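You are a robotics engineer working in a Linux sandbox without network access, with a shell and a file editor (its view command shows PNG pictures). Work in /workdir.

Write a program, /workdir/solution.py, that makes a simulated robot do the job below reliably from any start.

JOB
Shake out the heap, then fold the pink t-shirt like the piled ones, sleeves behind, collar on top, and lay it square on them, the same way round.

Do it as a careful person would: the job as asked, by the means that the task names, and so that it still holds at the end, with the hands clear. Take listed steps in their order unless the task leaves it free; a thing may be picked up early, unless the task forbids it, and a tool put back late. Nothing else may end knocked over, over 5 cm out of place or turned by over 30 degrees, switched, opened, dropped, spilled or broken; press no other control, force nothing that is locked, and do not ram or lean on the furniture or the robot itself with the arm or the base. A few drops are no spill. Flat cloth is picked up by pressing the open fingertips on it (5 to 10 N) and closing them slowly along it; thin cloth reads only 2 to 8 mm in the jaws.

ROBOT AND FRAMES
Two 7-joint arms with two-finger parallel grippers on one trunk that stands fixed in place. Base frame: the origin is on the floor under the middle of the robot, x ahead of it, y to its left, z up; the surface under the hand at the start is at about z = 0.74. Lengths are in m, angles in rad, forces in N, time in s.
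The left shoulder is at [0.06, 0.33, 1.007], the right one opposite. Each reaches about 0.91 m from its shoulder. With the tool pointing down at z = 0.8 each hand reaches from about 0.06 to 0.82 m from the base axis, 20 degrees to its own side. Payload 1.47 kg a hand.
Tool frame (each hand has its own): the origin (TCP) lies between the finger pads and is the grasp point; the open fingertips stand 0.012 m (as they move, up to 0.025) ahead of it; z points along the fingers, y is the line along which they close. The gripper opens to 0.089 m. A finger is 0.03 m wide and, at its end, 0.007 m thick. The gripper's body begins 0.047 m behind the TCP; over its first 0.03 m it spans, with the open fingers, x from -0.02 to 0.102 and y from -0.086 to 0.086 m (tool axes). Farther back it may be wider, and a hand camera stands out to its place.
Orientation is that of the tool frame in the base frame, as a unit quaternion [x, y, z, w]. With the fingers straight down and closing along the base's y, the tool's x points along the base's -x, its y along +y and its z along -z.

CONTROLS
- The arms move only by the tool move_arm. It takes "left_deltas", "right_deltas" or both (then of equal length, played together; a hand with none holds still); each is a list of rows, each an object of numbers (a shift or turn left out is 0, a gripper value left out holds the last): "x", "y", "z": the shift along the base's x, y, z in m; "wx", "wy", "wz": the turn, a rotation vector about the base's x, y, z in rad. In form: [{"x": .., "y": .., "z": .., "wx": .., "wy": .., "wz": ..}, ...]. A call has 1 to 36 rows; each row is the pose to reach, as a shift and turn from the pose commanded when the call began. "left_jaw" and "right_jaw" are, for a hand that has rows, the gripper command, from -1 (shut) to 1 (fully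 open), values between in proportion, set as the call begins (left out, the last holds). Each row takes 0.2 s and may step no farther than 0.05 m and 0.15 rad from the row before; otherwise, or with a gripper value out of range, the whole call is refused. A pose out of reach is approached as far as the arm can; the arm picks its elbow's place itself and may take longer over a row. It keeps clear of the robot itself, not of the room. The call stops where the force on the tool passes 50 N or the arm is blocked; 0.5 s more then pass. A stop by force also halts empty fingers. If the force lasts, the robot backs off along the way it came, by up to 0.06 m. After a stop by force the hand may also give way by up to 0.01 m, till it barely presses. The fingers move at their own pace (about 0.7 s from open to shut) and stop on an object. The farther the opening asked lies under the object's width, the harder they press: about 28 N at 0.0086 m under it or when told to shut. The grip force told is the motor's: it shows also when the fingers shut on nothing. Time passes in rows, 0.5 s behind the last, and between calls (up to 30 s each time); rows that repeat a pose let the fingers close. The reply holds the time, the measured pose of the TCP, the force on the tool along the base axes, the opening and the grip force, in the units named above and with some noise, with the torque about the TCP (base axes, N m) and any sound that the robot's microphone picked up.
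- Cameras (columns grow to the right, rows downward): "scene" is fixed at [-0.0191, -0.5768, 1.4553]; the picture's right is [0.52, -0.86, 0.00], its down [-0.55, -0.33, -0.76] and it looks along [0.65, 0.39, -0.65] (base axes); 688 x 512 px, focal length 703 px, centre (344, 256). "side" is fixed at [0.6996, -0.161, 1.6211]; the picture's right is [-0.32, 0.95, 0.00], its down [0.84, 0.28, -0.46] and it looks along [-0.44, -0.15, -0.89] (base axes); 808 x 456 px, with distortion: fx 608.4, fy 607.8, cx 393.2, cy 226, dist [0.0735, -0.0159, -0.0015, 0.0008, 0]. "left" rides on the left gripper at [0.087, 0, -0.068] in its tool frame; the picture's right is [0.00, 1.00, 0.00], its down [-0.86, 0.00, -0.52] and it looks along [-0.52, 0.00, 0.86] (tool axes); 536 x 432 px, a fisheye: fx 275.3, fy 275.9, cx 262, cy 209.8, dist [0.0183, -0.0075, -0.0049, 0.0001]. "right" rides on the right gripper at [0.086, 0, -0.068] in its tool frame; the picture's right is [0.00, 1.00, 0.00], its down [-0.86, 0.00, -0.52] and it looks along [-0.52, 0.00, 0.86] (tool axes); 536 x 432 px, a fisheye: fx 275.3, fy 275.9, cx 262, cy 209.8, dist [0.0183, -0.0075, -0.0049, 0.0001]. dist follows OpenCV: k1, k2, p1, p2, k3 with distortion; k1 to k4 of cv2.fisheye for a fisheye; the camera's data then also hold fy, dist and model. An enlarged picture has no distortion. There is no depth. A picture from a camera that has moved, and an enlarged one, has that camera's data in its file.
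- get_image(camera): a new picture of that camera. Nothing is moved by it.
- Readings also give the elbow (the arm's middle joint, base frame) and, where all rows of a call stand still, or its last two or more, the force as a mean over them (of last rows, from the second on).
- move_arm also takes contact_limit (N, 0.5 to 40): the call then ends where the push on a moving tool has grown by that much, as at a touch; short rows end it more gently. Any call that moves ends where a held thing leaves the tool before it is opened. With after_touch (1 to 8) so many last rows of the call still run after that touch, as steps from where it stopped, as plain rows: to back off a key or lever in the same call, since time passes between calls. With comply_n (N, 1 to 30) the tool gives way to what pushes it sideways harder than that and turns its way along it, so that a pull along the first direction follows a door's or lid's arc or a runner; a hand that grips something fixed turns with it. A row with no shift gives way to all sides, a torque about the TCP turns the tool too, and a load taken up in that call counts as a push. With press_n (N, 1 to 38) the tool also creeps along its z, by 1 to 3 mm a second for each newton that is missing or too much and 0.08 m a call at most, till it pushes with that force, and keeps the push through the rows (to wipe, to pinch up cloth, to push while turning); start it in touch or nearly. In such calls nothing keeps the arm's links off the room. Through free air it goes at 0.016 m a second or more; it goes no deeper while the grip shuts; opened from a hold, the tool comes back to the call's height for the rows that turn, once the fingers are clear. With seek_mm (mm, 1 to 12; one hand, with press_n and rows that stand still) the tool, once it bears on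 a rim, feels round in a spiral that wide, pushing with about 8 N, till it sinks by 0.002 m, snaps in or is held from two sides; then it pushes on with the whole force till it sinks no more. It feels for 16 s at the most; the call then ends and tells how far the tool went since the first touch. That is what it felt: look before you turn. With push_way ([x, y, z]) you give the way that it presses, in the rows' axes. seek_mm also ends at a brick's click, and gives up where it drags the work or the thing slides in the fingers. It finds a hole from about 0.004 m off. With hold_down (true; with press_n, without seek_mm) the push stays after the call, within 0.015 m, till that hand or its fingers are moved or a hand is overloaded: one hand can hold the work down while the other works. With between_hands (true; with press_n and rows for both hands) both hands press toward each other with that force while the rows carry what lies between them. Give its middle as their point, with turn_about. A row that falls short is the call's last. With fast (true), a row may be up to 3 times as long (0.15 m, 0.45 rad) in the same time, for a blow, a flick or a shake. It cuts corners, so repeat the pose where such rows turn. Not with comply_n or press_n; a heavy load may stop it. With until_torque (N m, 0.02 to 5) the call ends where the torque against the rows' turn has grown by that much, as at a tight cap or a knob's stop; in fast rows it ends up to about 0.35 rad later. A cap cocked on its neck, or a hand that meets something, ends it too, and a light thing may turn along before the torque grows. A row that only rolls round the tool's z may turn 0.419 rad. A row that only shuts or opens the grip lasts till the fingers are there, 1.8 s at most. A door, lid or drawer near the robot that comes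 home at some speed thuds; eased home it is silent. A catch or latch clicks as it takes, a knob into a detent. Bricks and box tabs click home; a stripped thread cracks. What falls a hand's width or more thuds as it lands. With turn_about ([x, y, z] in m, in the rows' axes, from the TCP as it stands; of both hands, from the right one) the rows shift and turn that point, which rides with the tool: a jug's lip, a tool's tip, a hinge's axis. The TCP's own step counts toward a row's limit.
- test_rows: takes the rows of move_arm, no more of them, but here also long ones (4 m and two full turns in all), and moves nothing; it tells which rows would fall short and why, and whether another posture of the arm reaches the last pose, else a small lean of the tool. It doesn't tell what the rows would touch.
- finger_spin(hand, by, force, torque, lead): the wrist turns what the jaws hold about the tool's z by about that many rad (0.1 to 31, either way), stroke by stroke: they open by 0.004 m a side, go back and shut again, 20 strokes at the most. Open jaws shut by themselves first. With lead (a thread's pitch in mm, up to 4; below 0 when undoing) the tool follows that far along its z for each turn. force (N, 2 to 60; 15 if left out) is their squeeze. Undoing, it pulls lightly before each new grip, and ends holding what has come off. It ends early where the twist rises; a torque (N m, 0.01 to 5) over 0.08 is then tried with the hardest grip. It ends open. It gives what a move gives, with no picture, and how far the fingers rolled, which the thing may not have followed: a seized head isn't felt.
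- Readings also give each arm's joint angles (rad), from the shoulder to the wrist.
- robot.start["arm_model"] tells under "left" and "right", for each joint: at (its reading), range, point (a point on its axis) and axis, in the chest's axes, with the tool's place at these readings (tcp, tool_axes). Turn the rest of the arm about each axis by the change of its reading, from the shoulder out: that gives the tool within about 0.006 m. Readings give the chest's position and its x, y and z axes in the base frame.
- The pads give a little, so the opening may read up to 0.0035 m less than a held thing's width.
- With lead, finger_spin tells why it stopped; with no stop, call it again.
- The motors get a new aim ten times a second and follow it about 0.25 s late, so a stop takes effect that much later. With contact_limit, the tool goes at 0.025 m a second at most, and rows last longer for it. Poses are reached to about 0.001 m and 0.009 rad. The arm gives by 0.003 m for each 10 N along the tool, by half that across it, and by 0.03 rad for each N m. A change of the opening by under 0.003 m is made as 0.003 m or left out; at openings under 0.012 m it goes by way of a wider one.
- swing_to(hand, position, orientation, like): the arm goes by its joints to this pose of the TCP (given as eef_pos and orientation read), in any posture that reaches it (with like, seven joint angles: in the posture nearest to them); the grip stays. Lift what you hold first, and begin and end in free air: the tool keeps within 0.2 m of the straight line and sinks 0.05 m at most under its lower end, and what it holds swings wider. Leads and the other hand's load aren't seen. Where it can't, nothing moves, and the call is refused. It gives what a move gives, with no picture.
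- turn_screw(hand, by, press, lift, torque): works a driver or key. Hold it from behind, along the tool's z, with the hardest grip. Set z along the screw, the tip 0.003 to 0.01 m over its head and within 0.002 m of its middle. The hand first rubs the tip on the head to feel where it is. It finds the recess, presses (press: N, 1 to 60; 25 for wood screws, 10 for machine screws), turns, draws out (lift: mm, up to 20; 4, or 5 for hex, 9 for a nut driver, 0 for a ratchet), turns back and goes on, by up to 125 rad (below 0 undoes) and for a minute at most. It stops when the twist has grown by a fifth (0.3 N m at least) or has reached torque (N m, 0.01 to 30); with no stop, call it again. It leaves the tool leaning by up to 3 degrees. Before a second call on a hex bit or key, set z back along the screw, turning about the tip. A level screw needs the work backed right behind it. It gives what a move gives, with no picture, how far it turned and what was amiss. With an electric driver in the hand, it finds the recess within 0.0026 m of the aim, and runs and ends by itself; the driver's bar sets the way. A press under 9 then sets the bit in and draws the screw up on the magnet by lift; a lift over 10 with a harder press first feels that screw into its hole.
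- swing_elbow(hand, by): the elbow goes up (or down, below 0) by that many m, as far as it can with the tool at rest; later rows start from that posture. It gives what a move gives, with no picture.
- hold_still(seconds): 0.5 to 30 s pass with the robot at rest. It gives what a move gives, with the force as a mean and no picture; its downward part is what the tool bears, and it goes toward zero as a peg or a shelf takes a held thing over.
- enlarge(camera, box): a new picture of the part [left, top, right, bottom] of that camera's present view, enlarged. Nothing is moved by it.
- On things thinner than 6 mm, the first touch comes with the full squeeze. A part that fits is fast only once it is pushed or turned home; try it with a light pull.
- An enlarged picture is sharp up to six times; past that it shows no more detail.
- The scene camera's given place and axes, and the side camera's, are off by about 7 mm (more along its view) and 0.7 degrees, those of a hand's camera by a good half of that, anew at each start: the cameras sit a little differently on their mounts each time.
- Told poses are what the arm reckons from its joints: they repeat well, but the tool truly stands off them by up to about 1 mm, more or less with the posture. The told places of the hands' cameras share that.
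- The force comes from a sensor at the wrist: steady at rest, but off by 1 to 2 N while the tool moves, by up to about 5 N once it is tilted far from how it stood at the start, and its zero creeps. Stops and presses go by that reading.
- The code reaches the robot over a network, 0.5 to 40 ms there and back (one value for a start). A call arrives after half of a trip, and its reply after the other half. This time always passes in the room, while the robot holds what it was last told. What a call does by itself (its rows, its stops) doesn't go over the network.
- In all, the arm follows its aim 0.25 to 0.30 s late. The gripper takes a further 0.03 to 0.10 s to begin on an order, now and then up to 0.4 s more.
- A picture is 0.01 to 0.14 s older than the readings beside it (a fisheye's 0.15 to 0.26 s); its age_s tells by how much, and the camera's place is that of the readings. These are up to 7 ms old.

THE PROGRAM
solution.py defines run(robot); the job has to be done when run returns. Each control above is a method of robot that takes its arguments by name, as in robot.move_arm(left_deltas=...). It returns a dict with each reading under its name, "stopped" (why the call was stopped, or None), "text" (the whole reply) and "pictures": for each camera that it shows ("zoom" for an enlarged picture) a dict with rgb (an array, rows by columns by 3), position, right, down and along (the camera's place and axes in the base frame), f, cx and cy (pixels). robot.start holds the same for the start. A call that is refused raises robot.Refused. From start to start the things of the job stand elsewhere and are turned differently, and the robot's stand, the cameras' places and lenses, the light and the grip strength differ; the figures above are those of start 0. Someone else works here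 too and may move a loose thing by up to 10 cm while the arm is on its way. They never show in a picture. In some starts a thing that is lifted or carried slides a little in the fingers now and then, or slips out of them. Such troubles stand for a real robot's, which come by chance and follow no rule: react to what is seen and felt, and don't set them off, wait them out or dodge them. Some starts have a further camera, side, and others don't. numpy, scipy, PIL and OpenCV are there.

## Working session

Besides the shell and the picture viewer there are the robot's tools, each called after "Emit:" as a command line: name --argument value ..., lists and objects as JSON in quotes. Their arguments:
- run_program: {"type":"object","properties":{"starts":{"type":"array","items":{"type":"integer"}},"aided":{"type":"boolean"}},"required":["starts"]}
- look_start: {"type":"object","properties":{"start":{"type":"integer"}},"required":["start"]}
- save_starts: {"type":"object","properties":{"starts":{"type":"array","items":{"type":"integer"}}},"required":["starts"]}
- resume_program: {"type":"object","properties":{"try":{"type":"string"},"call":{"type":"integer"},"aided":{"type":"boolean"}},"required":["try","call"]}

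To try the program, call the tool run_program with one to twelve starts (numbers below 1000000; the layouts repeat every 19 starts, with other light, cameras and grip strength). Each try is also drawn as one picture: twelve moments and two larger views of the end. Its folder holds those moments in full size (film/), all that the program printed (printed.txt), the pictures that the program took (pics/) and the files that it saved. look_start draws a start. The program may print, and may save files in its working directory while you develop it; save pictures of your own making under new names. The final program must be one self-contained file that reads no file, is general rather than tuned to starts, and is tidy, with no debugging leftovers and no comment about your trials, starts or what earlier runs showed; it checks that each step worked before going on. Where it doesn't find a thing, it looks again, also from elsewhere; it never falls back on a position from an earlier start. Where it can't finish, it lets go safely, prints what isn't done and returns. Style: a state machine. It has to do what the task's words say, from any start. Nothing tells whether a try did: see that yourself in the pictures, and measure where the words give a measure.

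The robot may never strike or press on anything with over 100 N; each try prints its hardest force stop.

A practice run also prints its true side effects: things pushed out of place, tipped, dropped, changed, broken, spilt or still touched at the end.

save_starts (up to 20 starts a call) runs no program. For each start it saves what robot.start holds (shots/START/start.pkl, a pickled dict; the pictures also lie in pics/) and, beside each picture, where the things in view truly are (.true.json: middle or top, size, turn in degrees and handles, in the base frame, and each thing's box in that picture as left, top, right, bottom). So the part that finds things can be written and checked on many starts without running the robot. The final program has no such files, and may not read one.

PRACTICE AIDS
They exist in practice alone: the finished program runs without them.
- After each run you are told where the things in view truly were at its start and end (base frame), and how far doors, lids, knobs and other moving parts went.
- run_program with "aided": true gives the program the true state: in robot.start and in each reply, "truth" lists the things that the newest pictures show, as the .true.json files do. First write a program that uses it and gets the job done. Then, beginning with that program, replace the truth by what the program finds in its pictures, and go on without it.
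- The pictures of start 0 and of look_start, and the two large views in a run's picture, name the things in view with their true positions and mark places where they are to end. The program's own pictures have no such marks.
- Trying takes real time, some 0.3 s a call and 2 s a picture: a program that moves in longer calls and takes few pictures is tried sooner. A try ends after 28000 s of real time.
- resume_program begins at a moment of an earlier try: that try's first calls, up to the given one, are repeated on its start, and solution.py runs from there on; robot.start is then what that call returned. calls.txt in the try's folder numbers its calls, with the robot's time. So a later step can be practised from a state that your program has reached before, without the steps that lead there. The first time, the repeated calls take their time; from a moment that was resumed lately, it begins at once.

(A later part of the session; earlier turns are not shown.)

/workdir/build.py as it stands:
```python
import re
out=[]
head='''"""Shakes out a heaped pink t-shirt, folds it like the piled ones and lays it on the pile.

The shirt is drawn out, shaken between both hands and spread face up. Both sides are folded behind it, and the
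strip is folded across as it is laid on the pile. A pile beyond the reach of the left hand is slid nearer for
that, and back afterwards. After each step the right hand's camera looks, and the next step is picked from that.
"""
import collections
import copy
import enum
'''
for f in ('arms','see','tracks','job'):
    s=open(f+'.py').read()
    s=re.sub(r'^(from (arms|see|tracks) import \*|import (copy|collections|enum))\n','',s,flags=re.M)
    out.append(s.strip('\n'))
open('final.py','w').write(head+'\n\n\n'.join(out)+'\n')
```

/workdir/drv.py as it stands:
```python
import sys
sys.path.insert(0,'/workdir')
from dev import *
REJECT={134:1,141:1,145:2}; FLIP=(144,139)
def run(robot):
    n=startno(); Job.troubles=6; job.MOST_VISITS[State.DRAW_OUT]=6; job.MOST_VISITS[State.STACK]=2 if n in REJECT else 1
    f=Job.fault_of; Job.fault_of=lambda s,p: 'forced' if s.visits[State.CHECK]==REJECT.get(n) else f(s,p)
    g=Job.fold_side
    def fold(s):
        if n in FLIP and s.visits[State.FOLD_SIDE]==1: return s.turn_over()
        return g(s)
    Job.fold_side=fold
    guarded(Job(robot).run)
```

```bash
cd /workdir && wc -l arms.py see.py tracks.py job.py build.py drv.py && cat job.py
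```

```text
  550 arms.py
  202 see.py
  137 tracks.py
  524 job.py
   17 build.py
   13 drv.py
 1443 total
from tracks import *
import collections
import enum

# ---------------------------------------------------------------- the job

State = enum.Enum("State", "SURVEY ASSESS DRAW_OUT SHAKE_OUT SPREAD TURN_OVER FOLD_SIDE FETCH_PILE STACK "
                           "CHECK RETURN_PILE DONE")
MOST_VISITS = {State.SURVEY: 4, State.ASSESS: 70, State.RETURN_PILE: 14, State.FOLD_SIDE: 16, State.STACK: 5}
FOLD_STATIONS = np.linspace(-0.27, 0.08, 15)


class Job:
    """Each state's method does one step and returns the next state."""

    def __init__(self, robot):
        self.room = Room()
        self.arms = Arms(robot, self.room)
        self.visits = collections.Counter()
        self.home = None            # where the pile belongs
        self.fetched = False        # whether the pile has been slid away from there
        self.dock = None            # where it is to stand while it is loaded
        self.places = None          # where the shirt may be spread, the best first
        self.packet = None          # the box of the shirt, once it lies neatly on the pile
        self.fault = None           # what was not neat about it at the last check
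        self.expected = None        # where to look for the shirt first
        self.cloth = None           # the shirt as it was last seen
        self.shaken = False
        self.flat = False           # whether it has been spread by its hem and since then only been folded
        self.lays = 0               # two-hand lays since the shirt was last drawn out
        self.shakes = 0
        self.held = None            # the ends of the last shake

    def run(self):
        state = State.SURVEY
        while state is not State.DONE:
            self.visits[state] += 1
            if self.visits[state] > MOST_VISITS.get(state, 12):
                return self.give_up(state)
            try:
                state = getattr(self, state.name.lower())()
            except Trouble as trouble:
                print(f"{state.name}: {trouble}")
                self.let_go()
                state = State.ASSESS if self.home else State.SURVEY
        print(f"Not done: the pink t-shirt lies on the pile, but {self.fault}." if self.fault
              else "The pink t-shirt lies folded on the pile.")

    # ------------------------------------------------------------ looking

    def wide_view(self, hand, y, height=0.004):
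        """A top view of the table round y from the hand's whole picture."""
        self.arms.travel({hand: pose_at((0.4, y), 0.46, lean=(0.35, 0))}, gap=0, rest=2)
        picture = self.arms.call("get_image", camera=hand)["pictures"][hand]
        return TopView(picture, (0.55, y), np.array([0.45, 0.8]), height, 0.003)

    def close_view(self, point, distance):
        """An enlarged picture from the right hand's camera above the point, or slantwise if that is out of reach."""
        point = np.array([max(point[0], 0.33), max(point[1], self.room.right + 0.14)])
        outward = unit(bearing("right", point))
        for slant in np.arange(0, 0.75, 0.05):
            pose = pose_at(point - distance * math.sin(slant) * outward, distance * math.cos(slant),
                           lean=slant * outward + [0.25, 0])
            pose = shifted(pose, -rotation_of(pose).apply(CAMERA))
            if self.room.fit("right", pose[None])[0][0]:
                break
        self.arms.travel({"right": pose}, rest=2)
        return self.arms.call("enlarge", camera="right", box=[110, 0, 420, 252])["pictures"]["zoom"]

    def find(self, colour, guess, height, distance):
        """The garment of that colour, seen whole from above: at the guess, or wherever a wider look shows it."""
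        places = [max(-0.5, self.room.right + 0.25), 0.15]
        for _ in range(5):
            if guess is None:
                view = self.wide_view("right", places[0], height)
                places.reverse()
            else:
                view = TopView(self.close_view(guess, distance), guess, 0.42, height)
            patch = view.patch(getattr(view, colour))
            if patch and patch.whole and guess is not None:
                return patch
            guess = patch and patch.box(unit(0)).middle
            distance = min(distance + 0.05, 0.66)
        raise Trouble(f"no {colour} shirt is seen whole")

    def find_cloth(self):
        self.cloth = self.find("pink", self.expected, 0.004, 0.57)
        self.expected = self.cloth.box(unit(0)).middle
        return self.cloth

    def find_pile(self, guess):
        """Measures the bare pile. Its rounded rim shows a little less than it is."""
        box = self.find("teal", guess, self.room.pile_height - 0.005, 0.45).folded_box()
        if box is None:
            raise Trouble("the pile's print is not seen")
        self.room.pile = Box(box.middle, box.way, box.length + 0.01, box.width + 0.008)
        return self.room.pile

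    def watch_pile(self):
        """Measures the pile again. If someone has moved it, it belongs where it stands now."""
        before, pile = self.room.pile, self.find_pile(self.room.pile.middle)
        if math.hypot(pile.length - before.length, pile.width - before.width) > 0.015:
            self.room.pile = before         # a part of it is hidden
        elif pile.offset_from(before) > 0.025 and not self.fetched:
            self.home, self.dock, self.places = pile, self.dock_plan()[1], None

    def find_packet(self, guess):
        return self.find("pink", guess, self.room.pile_height + 0.018, 0.45)

    def pile_under(self, packet):
        """The pile's box, shifted as far as it takes to hold all of the pile that shows beside the shirt."""
        pile = self.room.pile
        view = TopView(packet.view.camera, pile.middle, 0.25, self.room.pile_height - 0.005)
        bare = view.patch(view.teal, 0.0003)
        if bare is None:
            return pile
        shifts = [max(places.max() - size / 2, 0) + min(places.min() + size / 2, 0)
                  for places, size in zip(pile.local(bare.points), (pile.length, pile.width))]
        return Box(pile.at(*shifts), pile.way, pile.length, pile.width)

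    def feel_down(self, pose, to):
        """Lowers the right hand from the pose till it touches; returns the pose there."""
        self.arms.move({"right": pose}, step=0.03)
        if not self.arms.move({"right": np.r_[pose[:2], to, pose[3:]]}, step=0.01, contact_limit=4):
            raise Trouble("the hand touched nothing")
        return self.arms.pose("right")

    # ------------------------------------------------------------ planning

    def push_plan(self, cost, leans, suits=lambda end, arc: True):
        """The cheapest arc along which the right hand can slide the pile: its track, and the pile at its end."""
        pile = self.room.pile
        ranked = sorted((cost(pile.slid(*arc)) + 0.02 * arc[1] + 0.02 * abs(arc[2]), arc) for arc in ARCS)
        for price, arc in ranked:
            track = push_way(self.room, pile, arc, leans) if price < np.inf else None
            if track is not None and suits(pile.slid(*arc), arc):
                return track, pile.slid(*arc)
        raise Trouble("the pile cannot be slid that way")

    def dock_plan(self, strip=None):
        """How to slide the pile to where both hands work well over it; no track if they already do."""
        room, pile = self.room, self.room.pile
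        if loading_cost(room, pile) < (0.3 if self.fetched else 0.11):
            return None, pile

        def cost(box):
            (x, y), angle = box.middle, heading(box.way)
            if not (-0.36 < y < min(room.left - 0.43, -0.1) and abs(angle) < 0.45) or (strip and box.gap_to(strip) < 0.02):
                return np.inf
            reach = max(distance_from("left", box.middle) - 0.755, 0)
            return abs(y + 0.25) + 3 * reach + 0.7 * max(0.44 - x, 0) + 0.2 * abs(angle + 0.08)

        def suits(end, arc):
            side, length, turn = arc
            askew = Box(end.middle, unit(heading(end.way) + 0.07), end.length, end.width)
            return (push_way(room, end, (side + np.pi, length, -turn), LOADED_LEANS) is not None
                    and loading_cost(room, askew) < 0.25)

        return self.push_plan(cost, BARE_LEANS, suits)

    def can_fold_at(self, middle, way):
        """Whether a shirt there points about as the pile will, and leaves room for it once it is a strip."""
        return (-0.35 < heading(way) < 0.6
                and Box(middle, way, SHIRT_LENGTH, self.dock.width).gap_to(self.dock) > 0.025)

    def work_places(self):
        """Where the spread shirt may lie, as (cost, box); places where it can be folded first."""
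        room, places = self.room, []
        for angle, y, spare in itertools.product(np.radians(np.arange(-180, 180, 10)), np.arange(-0.2, 0.24, 0.02),
                                                 (0.003, 0.025)):
            way = unit(angle)
            x = max(room.near + spare, 0.25) + SHIRT_LENGTH / 2 * abs(way[0]) + 0.14 * way[1] ** 2 + 0.08 * abs(way[1])
            box = Box((x, y), way, SHIRT_LENGTH, BODY_WIDTH)
            sleeves = Box(box.at(0.1), way, 0.14, SHIRT_SPAN)
            if (room.on_table(box.corners(), -0.02) and box.corners()[:, 1].max() < room.left
                    and min(box.gap_to(room.pile), sleeves.gap_to(room.pile) + 0.02) > 0.035):
                cost = 0.3 * (1 - way[0]) + 0.15 * (spare < 0.01) + 0.2 * abs(y - self.dock.middle[1] - 0.3)
                foldable = -0.2 < angle < 0.4 and self.can_fold_at(box.at(0, -0.015), way)
                places.append((cost + (self.folding_cost(box) if foldable else 3.5), box))
        return best_first(places)

    def folding_cost(self, box):
        """How awkward the side folds are for the arms if the shirt lands there a little askew."""
        cost = 0
        for side in (1, -1):
            askew = Box(box.middle, unit(heading(box.way) - side * 0.06), box.length, box.width)
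            points = np.array([askew.at(s, side * 0.08) for s in (-0.2, 0.18)])
            plans = self.room.plans([track[:8:3] for track in tuck_tracks(points, -side * across(askew.way))])
            cost += plans[0][0] if plans else 1.5
        return cost

    def lay_plans(self, points, outward, edge, flip):
        """Plans for laying the shirt at the best places, so that the held edge's middle lands at the place edge."""
        self.places = self.places or self.work_places()
        found, tried = [], collections.Counter()
        for cost, box in self.places:
            angle = round(heading(box.way), 2)
            tried[angle] += 1
            if found and cost > found[0][0] + 0.1 or len(found) == 4:
                break
            if tried[angle] <= 3:
                end, hang = box.at(*edge), 0.42 if edge[0] else 0.35
                plans = self.room.plans(lay_tracks(points, outward, hang, end, normed(end - box.middle), flip))
                found = best_first(found + [(cost + 0.3 * price + 5 * max(price - 0.9, 0), plan)
                                            for price, plan in plans[:1]])
        return found

    def overhangs(self, frame):
        """By how much the shirt's left (1) and right (-1) edges lie outside the wanted strip, along its length."""
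        right, left = self.cloth.sides(frame, FOLD_STATIONS)
        half = self.room.pile.width / 2 - STRIP_INSET
        return {1: left - half, -1: -right - half}

    def side_to_fold(self, frame):
        """Which side of the shirt is to be folded, 1 for the left, -1 the right or 0; None if one is too narrow."""
        over = self.overhangs(frame)
        if min(over[1].min(), over[-1].min()) < -0.036:
            return None
        side = max(over, key=lambda side: over[side].max())
        return side if over[side].max() > 0.022 or (over[1] + over[-1]).max() > 0.024 else 0

    # ------------------------------------------------------------ states

    def survey(self):
        """Finds the table's edges and the pile, and feels how high that is."""
        room, y = self.room, min(self.arms.pose("right")[1], -0.3)
        for _ in range(3):
            room.right = y - 0.2
            view = self.wide_view("right", y, 0.0)
            edge, pile = view.side_edge(), view.patch(view.teal)
            if edge and y - 0.7 < edge[0] < y:
                break
            y = pile.middle[1] + 0.05 if pile and pile.middle[1] < y - 0.1 else y + 0.08
        else:
            raise Trouble("the table's right edge is not seen")
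        room.right, room.near = edge[0], max(edge[1], 0.18)
        heap = view.patch(view.pink)
        self.expected = heap and heap.middle
        edge = self.wide_view("left", 0.3, 0.0).side_edge()
        if edge is None or edge[0] < room.right + 0.8:
            raise Trouble("the table's left edge is not seen")
        room.left = edge[0]
        spot = pile.middle if pile else self.find("teal", None, 0.04, 0.45).middle
        above, _ = room.settle({"right": pose_at(spot, 0.15, bearing("right", spot))})
        self.arms.travel(above, gap=0)
        room.pile_height = self.feel_down(raised(above, -0.06)["right"], TABLE_Z)[2] - TABLE_Z
        self.arms.move(above)
        if self.find_pile(spot).distance(spot) > 0 or room.pile_height < 0.01:
            raise Trouble("the pile was not under the hand")
        self.dock = self.dock_plan()[1]
        self.home = room.pile
        return State.ASSESS

    def assess(self):
        """Looks at the shirt and picks the step that it needs."""
        cloth = self.find_cloth()
        gaps = self.room.pile.distance(cloth.points)
        if np.mean(gaps == 0) > 0.6 and self.shaken:
            return State.CHECK
        self.packet = None
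        if np.mean(gaps == 0) > 0.1:
            return State.DRAW_OUT
        frame = cloth.front() if self.flat else None
        if frame:
            side = self.side_to_fold(frame)
            if side == 0:
                return State.FETCH_PILE
            if side and (not cloth.hems() or self.can_fold_at(frame.at(-0.08), frame.way)):
                return State.FOLD_SIDE
        if self.fetched:
            return State.RETURN_PILE if gaps.min() > 0.07 else State.DRAW_OUT
        hems = [frame for seam, frame in cloth.hems() if seam > 0.04]
        if hems and self.shaken and self.lays < 5:
            long = np.ptp(hems[0].local(cloth.points)[0]) > 0.41
            return State.TURN_OVER if long and cloth.star() is None else State.SPREAD
        if self.shakes < 3 and self.visits[State.DRAW_OUT] and self.ends_to_shake() is not None:
            return State.SHAKE_OUT
        return State.DRAW_OUT

    def middle_y(self, half):
        """The y nearest to the robot's middle with half a width of free table on both sides."""
        return min(max(self.room.pile.corners()[:, 1].max() + half, 0), self.room.left - 0.27)

    def draw_out(self):
        """Lifts the heap by one corner, shakes it and draws it out into a line beside the pile."""
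        room, tips = self.room, self.cloth.tips()
        point, inward = self.cloth.inside(tips[(self.visits[State.DRAW_OUT] - 1) // 3 % min(len(tips), 2)])
        height = room.pile_height * (room.pile.distance(point) < 0.02)
        end, line, length = np.array([max(0.42, room.near + 0.2), self.middle_y(0.3) + 0.21]), unit(np.pi / 2), 0.5
        if end[1] - 0.47 < room.pile.corners()[:, 1].max():
            end, line, length = np.array([max(0.28, room.near + 0.05), min(room.left - 0.12, 0.2)]), unit(np.pi), 0.42
        plans = [plan for spin in (0, np.pi / 2) for plan in
                 room.plans([line_track(point, inward, heading(inward) + spin, height, end, line, length)])]
        self.flat = False
        way = self.arms.take(best_first(plans), slack=0.03)
        self.arms.carry(*way[:3])
        self.arms.shake(way[2], 1)
        self.expected, self.lays, self.shakes, self.held = end - 0.21 * line, 0, 0, None
        self.arms.carry(*way[3:-1])
        self.arms.release(way[-1])
        return State.ASSESS

    def ends_to_shake(self):
        """Two corners about as far apart as the sleeves, other than the two that were held last."""
        tips = self.cloth.tips()[:5]
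        pairs = [np.array(pair) for pair in itertools.combinations(tips, 2) if norm(pair[0] - pair[1]) > 0.33]
        if self.held is not None:
            pairs = [pair for pair in pairs
                     if np.linalg.norm(pair[:, None] - self.held, axis=2).min(1).max() > 0.1]
        return max(pairs, key=lambda pair: norm(pair[0] - pair[1]), default=None)

    def shake_out(self):
        """Takes both ends, stretches and shakes the shirt between them and lays it down hem first."""
        self.shakes, self.flat = self.shakes + 1, False
        points = np.array([self.cloth.inside(tip)[0] for tip in self.ends_to_shake()])
        end = np.array([max(0.66, self.room.near + 0.41), self.middle_y(0.27)])
        line = heading(points[0] - points[1])
        plans = [plan for spin in (0, np.pi / 2) for plan in self.room.plans(sleeve_tracks(points, line + spin, end))]
        way = self.arms.take(best_first(plans), slack=0.02)
        self.expected = end - [0.17, 0]
        self.arms.carry(*way[:2])

        def apart(station, by):
            return {hand: shifted(station[hand], (0, side * by / 2, 0)) for hand, side in zip(HANDS, (1, -1))}

        span = way[1]["left"][1] - way[1]["right"][1]
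        self.arms.move(apart(way[1], max(0.5 - span, 0.01)), step=0.005, contact_limit=4)
        more = self.arms.pose("left")[1] - self.arms.pose("right")[1] - span - 0.015
        way, _ = self.room.settle_way([apart(station, more) for station in way[1:]])
        self.arms.carry(way[0])
        self.arms.shake(way[0], 2)
        self.arms.carry(*way[1:-1])
        self.arms.release(way[-1])
        self.shaken, self.held = True, np.array([way[-1][hand][:2] for hand in HANDS])
        return State.ASSESS

    def lay(self, plans, gap):
        self.lays, self.flat = self.lays + 1, False
        way = self.arms.take(plans, gap)
        self.expected = np.mean([way[-4][hand][:2] for hand in HANDS], axis=0)
        self.arms.carry(*way[:3])
        self.arms.shake(way[2], 1)
        self.arms.carry(*way[3:-1])
        self.arms.release(way[-1])
        self.held = None

    def spread(self):
        """Takes the hem by its corners and lays the shirt out flat where it can be folded."""
        self.watch_pile()
        hem = self.cloth.hems()[0][1]
        points = np.array([hem.at(0.018, side * (hem.width / 2 - 0.018)) for side in (1, -1)])
        self.lay(self.lay_plans(points, -hem.way, (-0.2, 0), False), 0.035)
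        self.flat = True
        return State.ASSESS

    def turn_over(self):
        """Takes a shirt that lies face down by its shoulders or by one side, and lays it face up."""
        hem = self.cloth.hems()[0][1]
        shoulders = np.array([hem.at(self.cloth.ends(hem, t)[1] - 0.02, t) for t in (0.11, -0.11)])
        plans = self.lay_plans(shoulders, hem.way, (0.18, 0), True)
        for side, shoulder in zip((1, -1), shoulders):
            points = np.array([shoulder, hem.at(0.018, side * (hem.width / 2 - 0.018))])
            plans += self.lay_plans(points, side * across(hem.way), (0, -side * 0.12), True)
        self.lay(best_first(plans), 0.03)
        return State.ASSESS

    def fold_side(self):
        """Folds one side with its sleeve behind the body."""
        frame = self.cloth.front()
        side = self.side_to_fold(frame)
        other = self.overhangs(frame)[-side]
        line = np.array([0, self.room.pile.width / 2 - STRIP_INSET - side * FOLD_DRIFT])
        if other.max() > 0.03:
            line[1] -= UNROLL
        else:
            line += SECOND_FOLD - np.polyfit(FOLD_STATIONS, other + UNROLL, 1) / 2
        first, last = self.cloth.ends(frame, side * line[1])
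        first += max(self.room.near - frame.at(first, side * line[1])[0], 0)
        points = np.array([frame.at(s, side * np.polyval(line, s)) for s in (first + 0.018, last - 0.02)])
        way = self.arms.take(self.room.plans(tuck_tracks(points, -side * across(frame.way))))
        self.arms.carry(*way[:3], step=0.035)
        self.arms.carry(*way[3:-2], step=0.025)
        self.arms.release(*way[-2:], gap=0.025)
        return State.ASSESS

    def push(self, track):
        """Slides the pile along the track with the open fingers just above the table."""
        above, _ = self.room.settle({"right": shifted(track[0], (0, 0, 0.12))})
        self.arms.travel(above)
        if not self.arms.prepare([{"right": shifted(pose, (0, 0, 0.02))} for pose in track]):
            raise Trouble("the arm cannot follow the push")
        touch = self.feel_down(shifted(track[0], (0, 0, 0.06)), TABLE_Z - 0.03)
        if touch[2] > TABLE_Z + 0.005:
            raise Trouble("the fingers met something above the table")
        stations = [{"right": np.r_[pose[:2], touch[2] + 0.0025, pose[3:]]} for pose in track]
        self.arms.move(*stations[:2], step=0.008)
        self.arms.move(*stations[2:-1], step=0.018, rest=2)
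        self.arms.move(stations[-1], self.room.settle(raised(stations[-1], 0.13))[0])

    def fetch_pile(self):
        """Slides the pile into the reach of both hands, if it lies beyond."""
        strip = self.cloth.box(self.cloth.front().way)
        self.watch_pile()
        track, dock = self.dock_plan(strip)
        if track is None:
            return State.STACK
        self.fetched = True
        try:
            self.push(track)
        finally:
            self.find_pile(dock.middle)
        return State.STACK if loading_cost(self.room, self.room.pile) < 0.3 else State.ASSESS

    def stack(self):
        """Folds the strip across as it is lifted, and lays it on the pile."""
        cloth, pile = self.find_cloth(), self.room.pile
        front = cloth.front()
        if front is None:
            raise Trouble("the strip has come apart")
        frame = cloth.midline(front, FOLD_STATIONS)
        fold = frame.local(cloth.outline)[0].max() - pile.length
        (right,), (left,) = cloth.sides(frame, [fold])
        points = np.array([frame.at(fold, (right + left) / 2 + t) for t in (GRIP, -GRIP)])
        tracks = [stack_tracks(points, frame.way, pile, self.room.pile_height, tilt) for tilt in STACK_TILTS]
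        plans = [*filter(None, (self.room.plan(HANDS, pair) for pair in tracks)), *self.room.plans(tracks[1])]
        way = self.arms.take(plans, 0.04, force=9, least=0.0043)
        self.arms.carry(*way[:2], step=0.035)
        self.expected = pile.middle
        self.arms.carry(*way[2:4], step=0.03, turn=0.1, rest=3)
        self.arms.carry(*way[4:-3], step=0.025)
        self.arms.release(*way[-3:], gap=0.025)
        return State.CHECK

    def misfit(self, packet):
        """By how much the packet's edges miss the pile's: collar, fold, left, right; above 0 where it sticks out."""
        pile = self.room.pile
        s, t = pile.local(packet.outline)
        return np.array([s.max(), -s.min(), t.max(), -t.min()]) - np.repeat([pile.length, pile.width], 2) / 2

    def fault_of(self, packet):
        """What is not neat about the shirt on the pile, or None."""
        pile, box, misfit = self.room.pile, packet.folded_box(), self.misfit(packet)
        if box is None or box.way @ pile.way < math.cos(0.2):
            return "its print does not show the way that the pile's does"
        if np.abs(np.r_[misfit, misfit.reshape(2, 2).sum(1)]).max() > 0.023:
            return "it does not fit the pile's edges"
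        s, t = box.local(packet.star()[0])
        if abs(t) > 0.018 or box.length / 2 - s < 0.11:
            return "its collar does not show in the middle"
        sides = np.abs(packet.sides(box, np.linspace(-0.085, 0.075, 17)))
        if (sides.max(1) - np.median(sides, axis=1)).max() > 0.014 or packet.area < 0.82 * box.length * box.width:
            return "it is not square"
        if packet.creased(Box(box.at(-0.04), box.way, 0.14, box.width)) > 0.08:
            return "it is not smooth"
        return None

    def check(self):
        """Judges the shirt on the pile. One that is not neat is taken off and begun again, while tries are left."""
        self.cloth, self.packet = self.find_packet(self.room.pile.middle), None
        self.room.pile = self.pile_under(self.cloth)
        self.fault = self.fault_of(self.cloth)
        if self.fault and self.visits[State.STACK] < MOST_VISITS[State.STACK]:
            print(f"The shirt is taken off the pile again: {self.fault}.")
            return State.DRAW_OUT
        self.packet = self.cloth.folded_box() or self.room.pile
        return State.RETURN_PILE if self.fetched else State.DONE

    def return_pile(self):
        """Slides the pile toward its own place. Under the shirt it is followed by the shirt's outline."""
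        if not self.packet:
            self.watch_pile()
        pile = self.room.pile
        track, end = self.push_plan(self.home.offset_from, LOADED_LEANS)
        try:
            self.push(track)
        finally:
            if self.packet:
                self.expected, after = end.middle, self.find_packet(end.middle).folded_box()
                self.room.pile = pile.carried(self.packet, after) if after else end
            else:
                self.find_pile(end.middle)
        pile = self.room.pile
        self.fetched = norm(pile.middle - self.home.middle) > 0.02 or pile.way @ self.home.way < math.cos(0.25)
        return State.CHECK if self.packet else State.ASSESS

    # ------------------------------------------------------------ ending

    def let_go(self):
        """Lowers what the hands hold to just above the pile's height, opens them and lifts them clear."""
        arms, floor = self.arms, TABLE_Z + self.room.pile_height + 0.05

        def lower():
            if any(map(arms.holds, HANDS)):
                shut = {hand: np.r_[pose[:2], min(pose[2], floor), pose[3:]]
                        for hand, pose in arms.poses().items() if arms.gap(hand) < 0.02}
                arms.move(self.room.settle(shut)[0])

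        def part():
            arms.stay(HANDS, 3, gaps={hand: max(arms.gap(hand), 0.04) for hand in HANDS})

        def lift():
            arms.move({hand: np.r_[pose[:2], max(pose[2], floor + 0.05), pose[3:]] for hand, pose in arms.poses().items()})

        for step in (lower, part, lift):
            try:
                step()
            except Trouble as trouble:
                print(f"While letting go: {trouble}")

    def give_up(self, state):
        """Puts the pile back if it can, and tells what is not done."""
        try:
            if self.fetched:
                self.return_pile()
        except Trouble as trouble:
            print(f"While putting the pile back: {trouble}")
        self.let_go()
        print(f"Not done: {state.name} failed too often.",
              "" if self.packet else "The pink t-shirt does not lie neatly on the pile.",
              "The pile is not back in its place." if self.fetched else "")


def run(robot):
    Job(robot).run()
```

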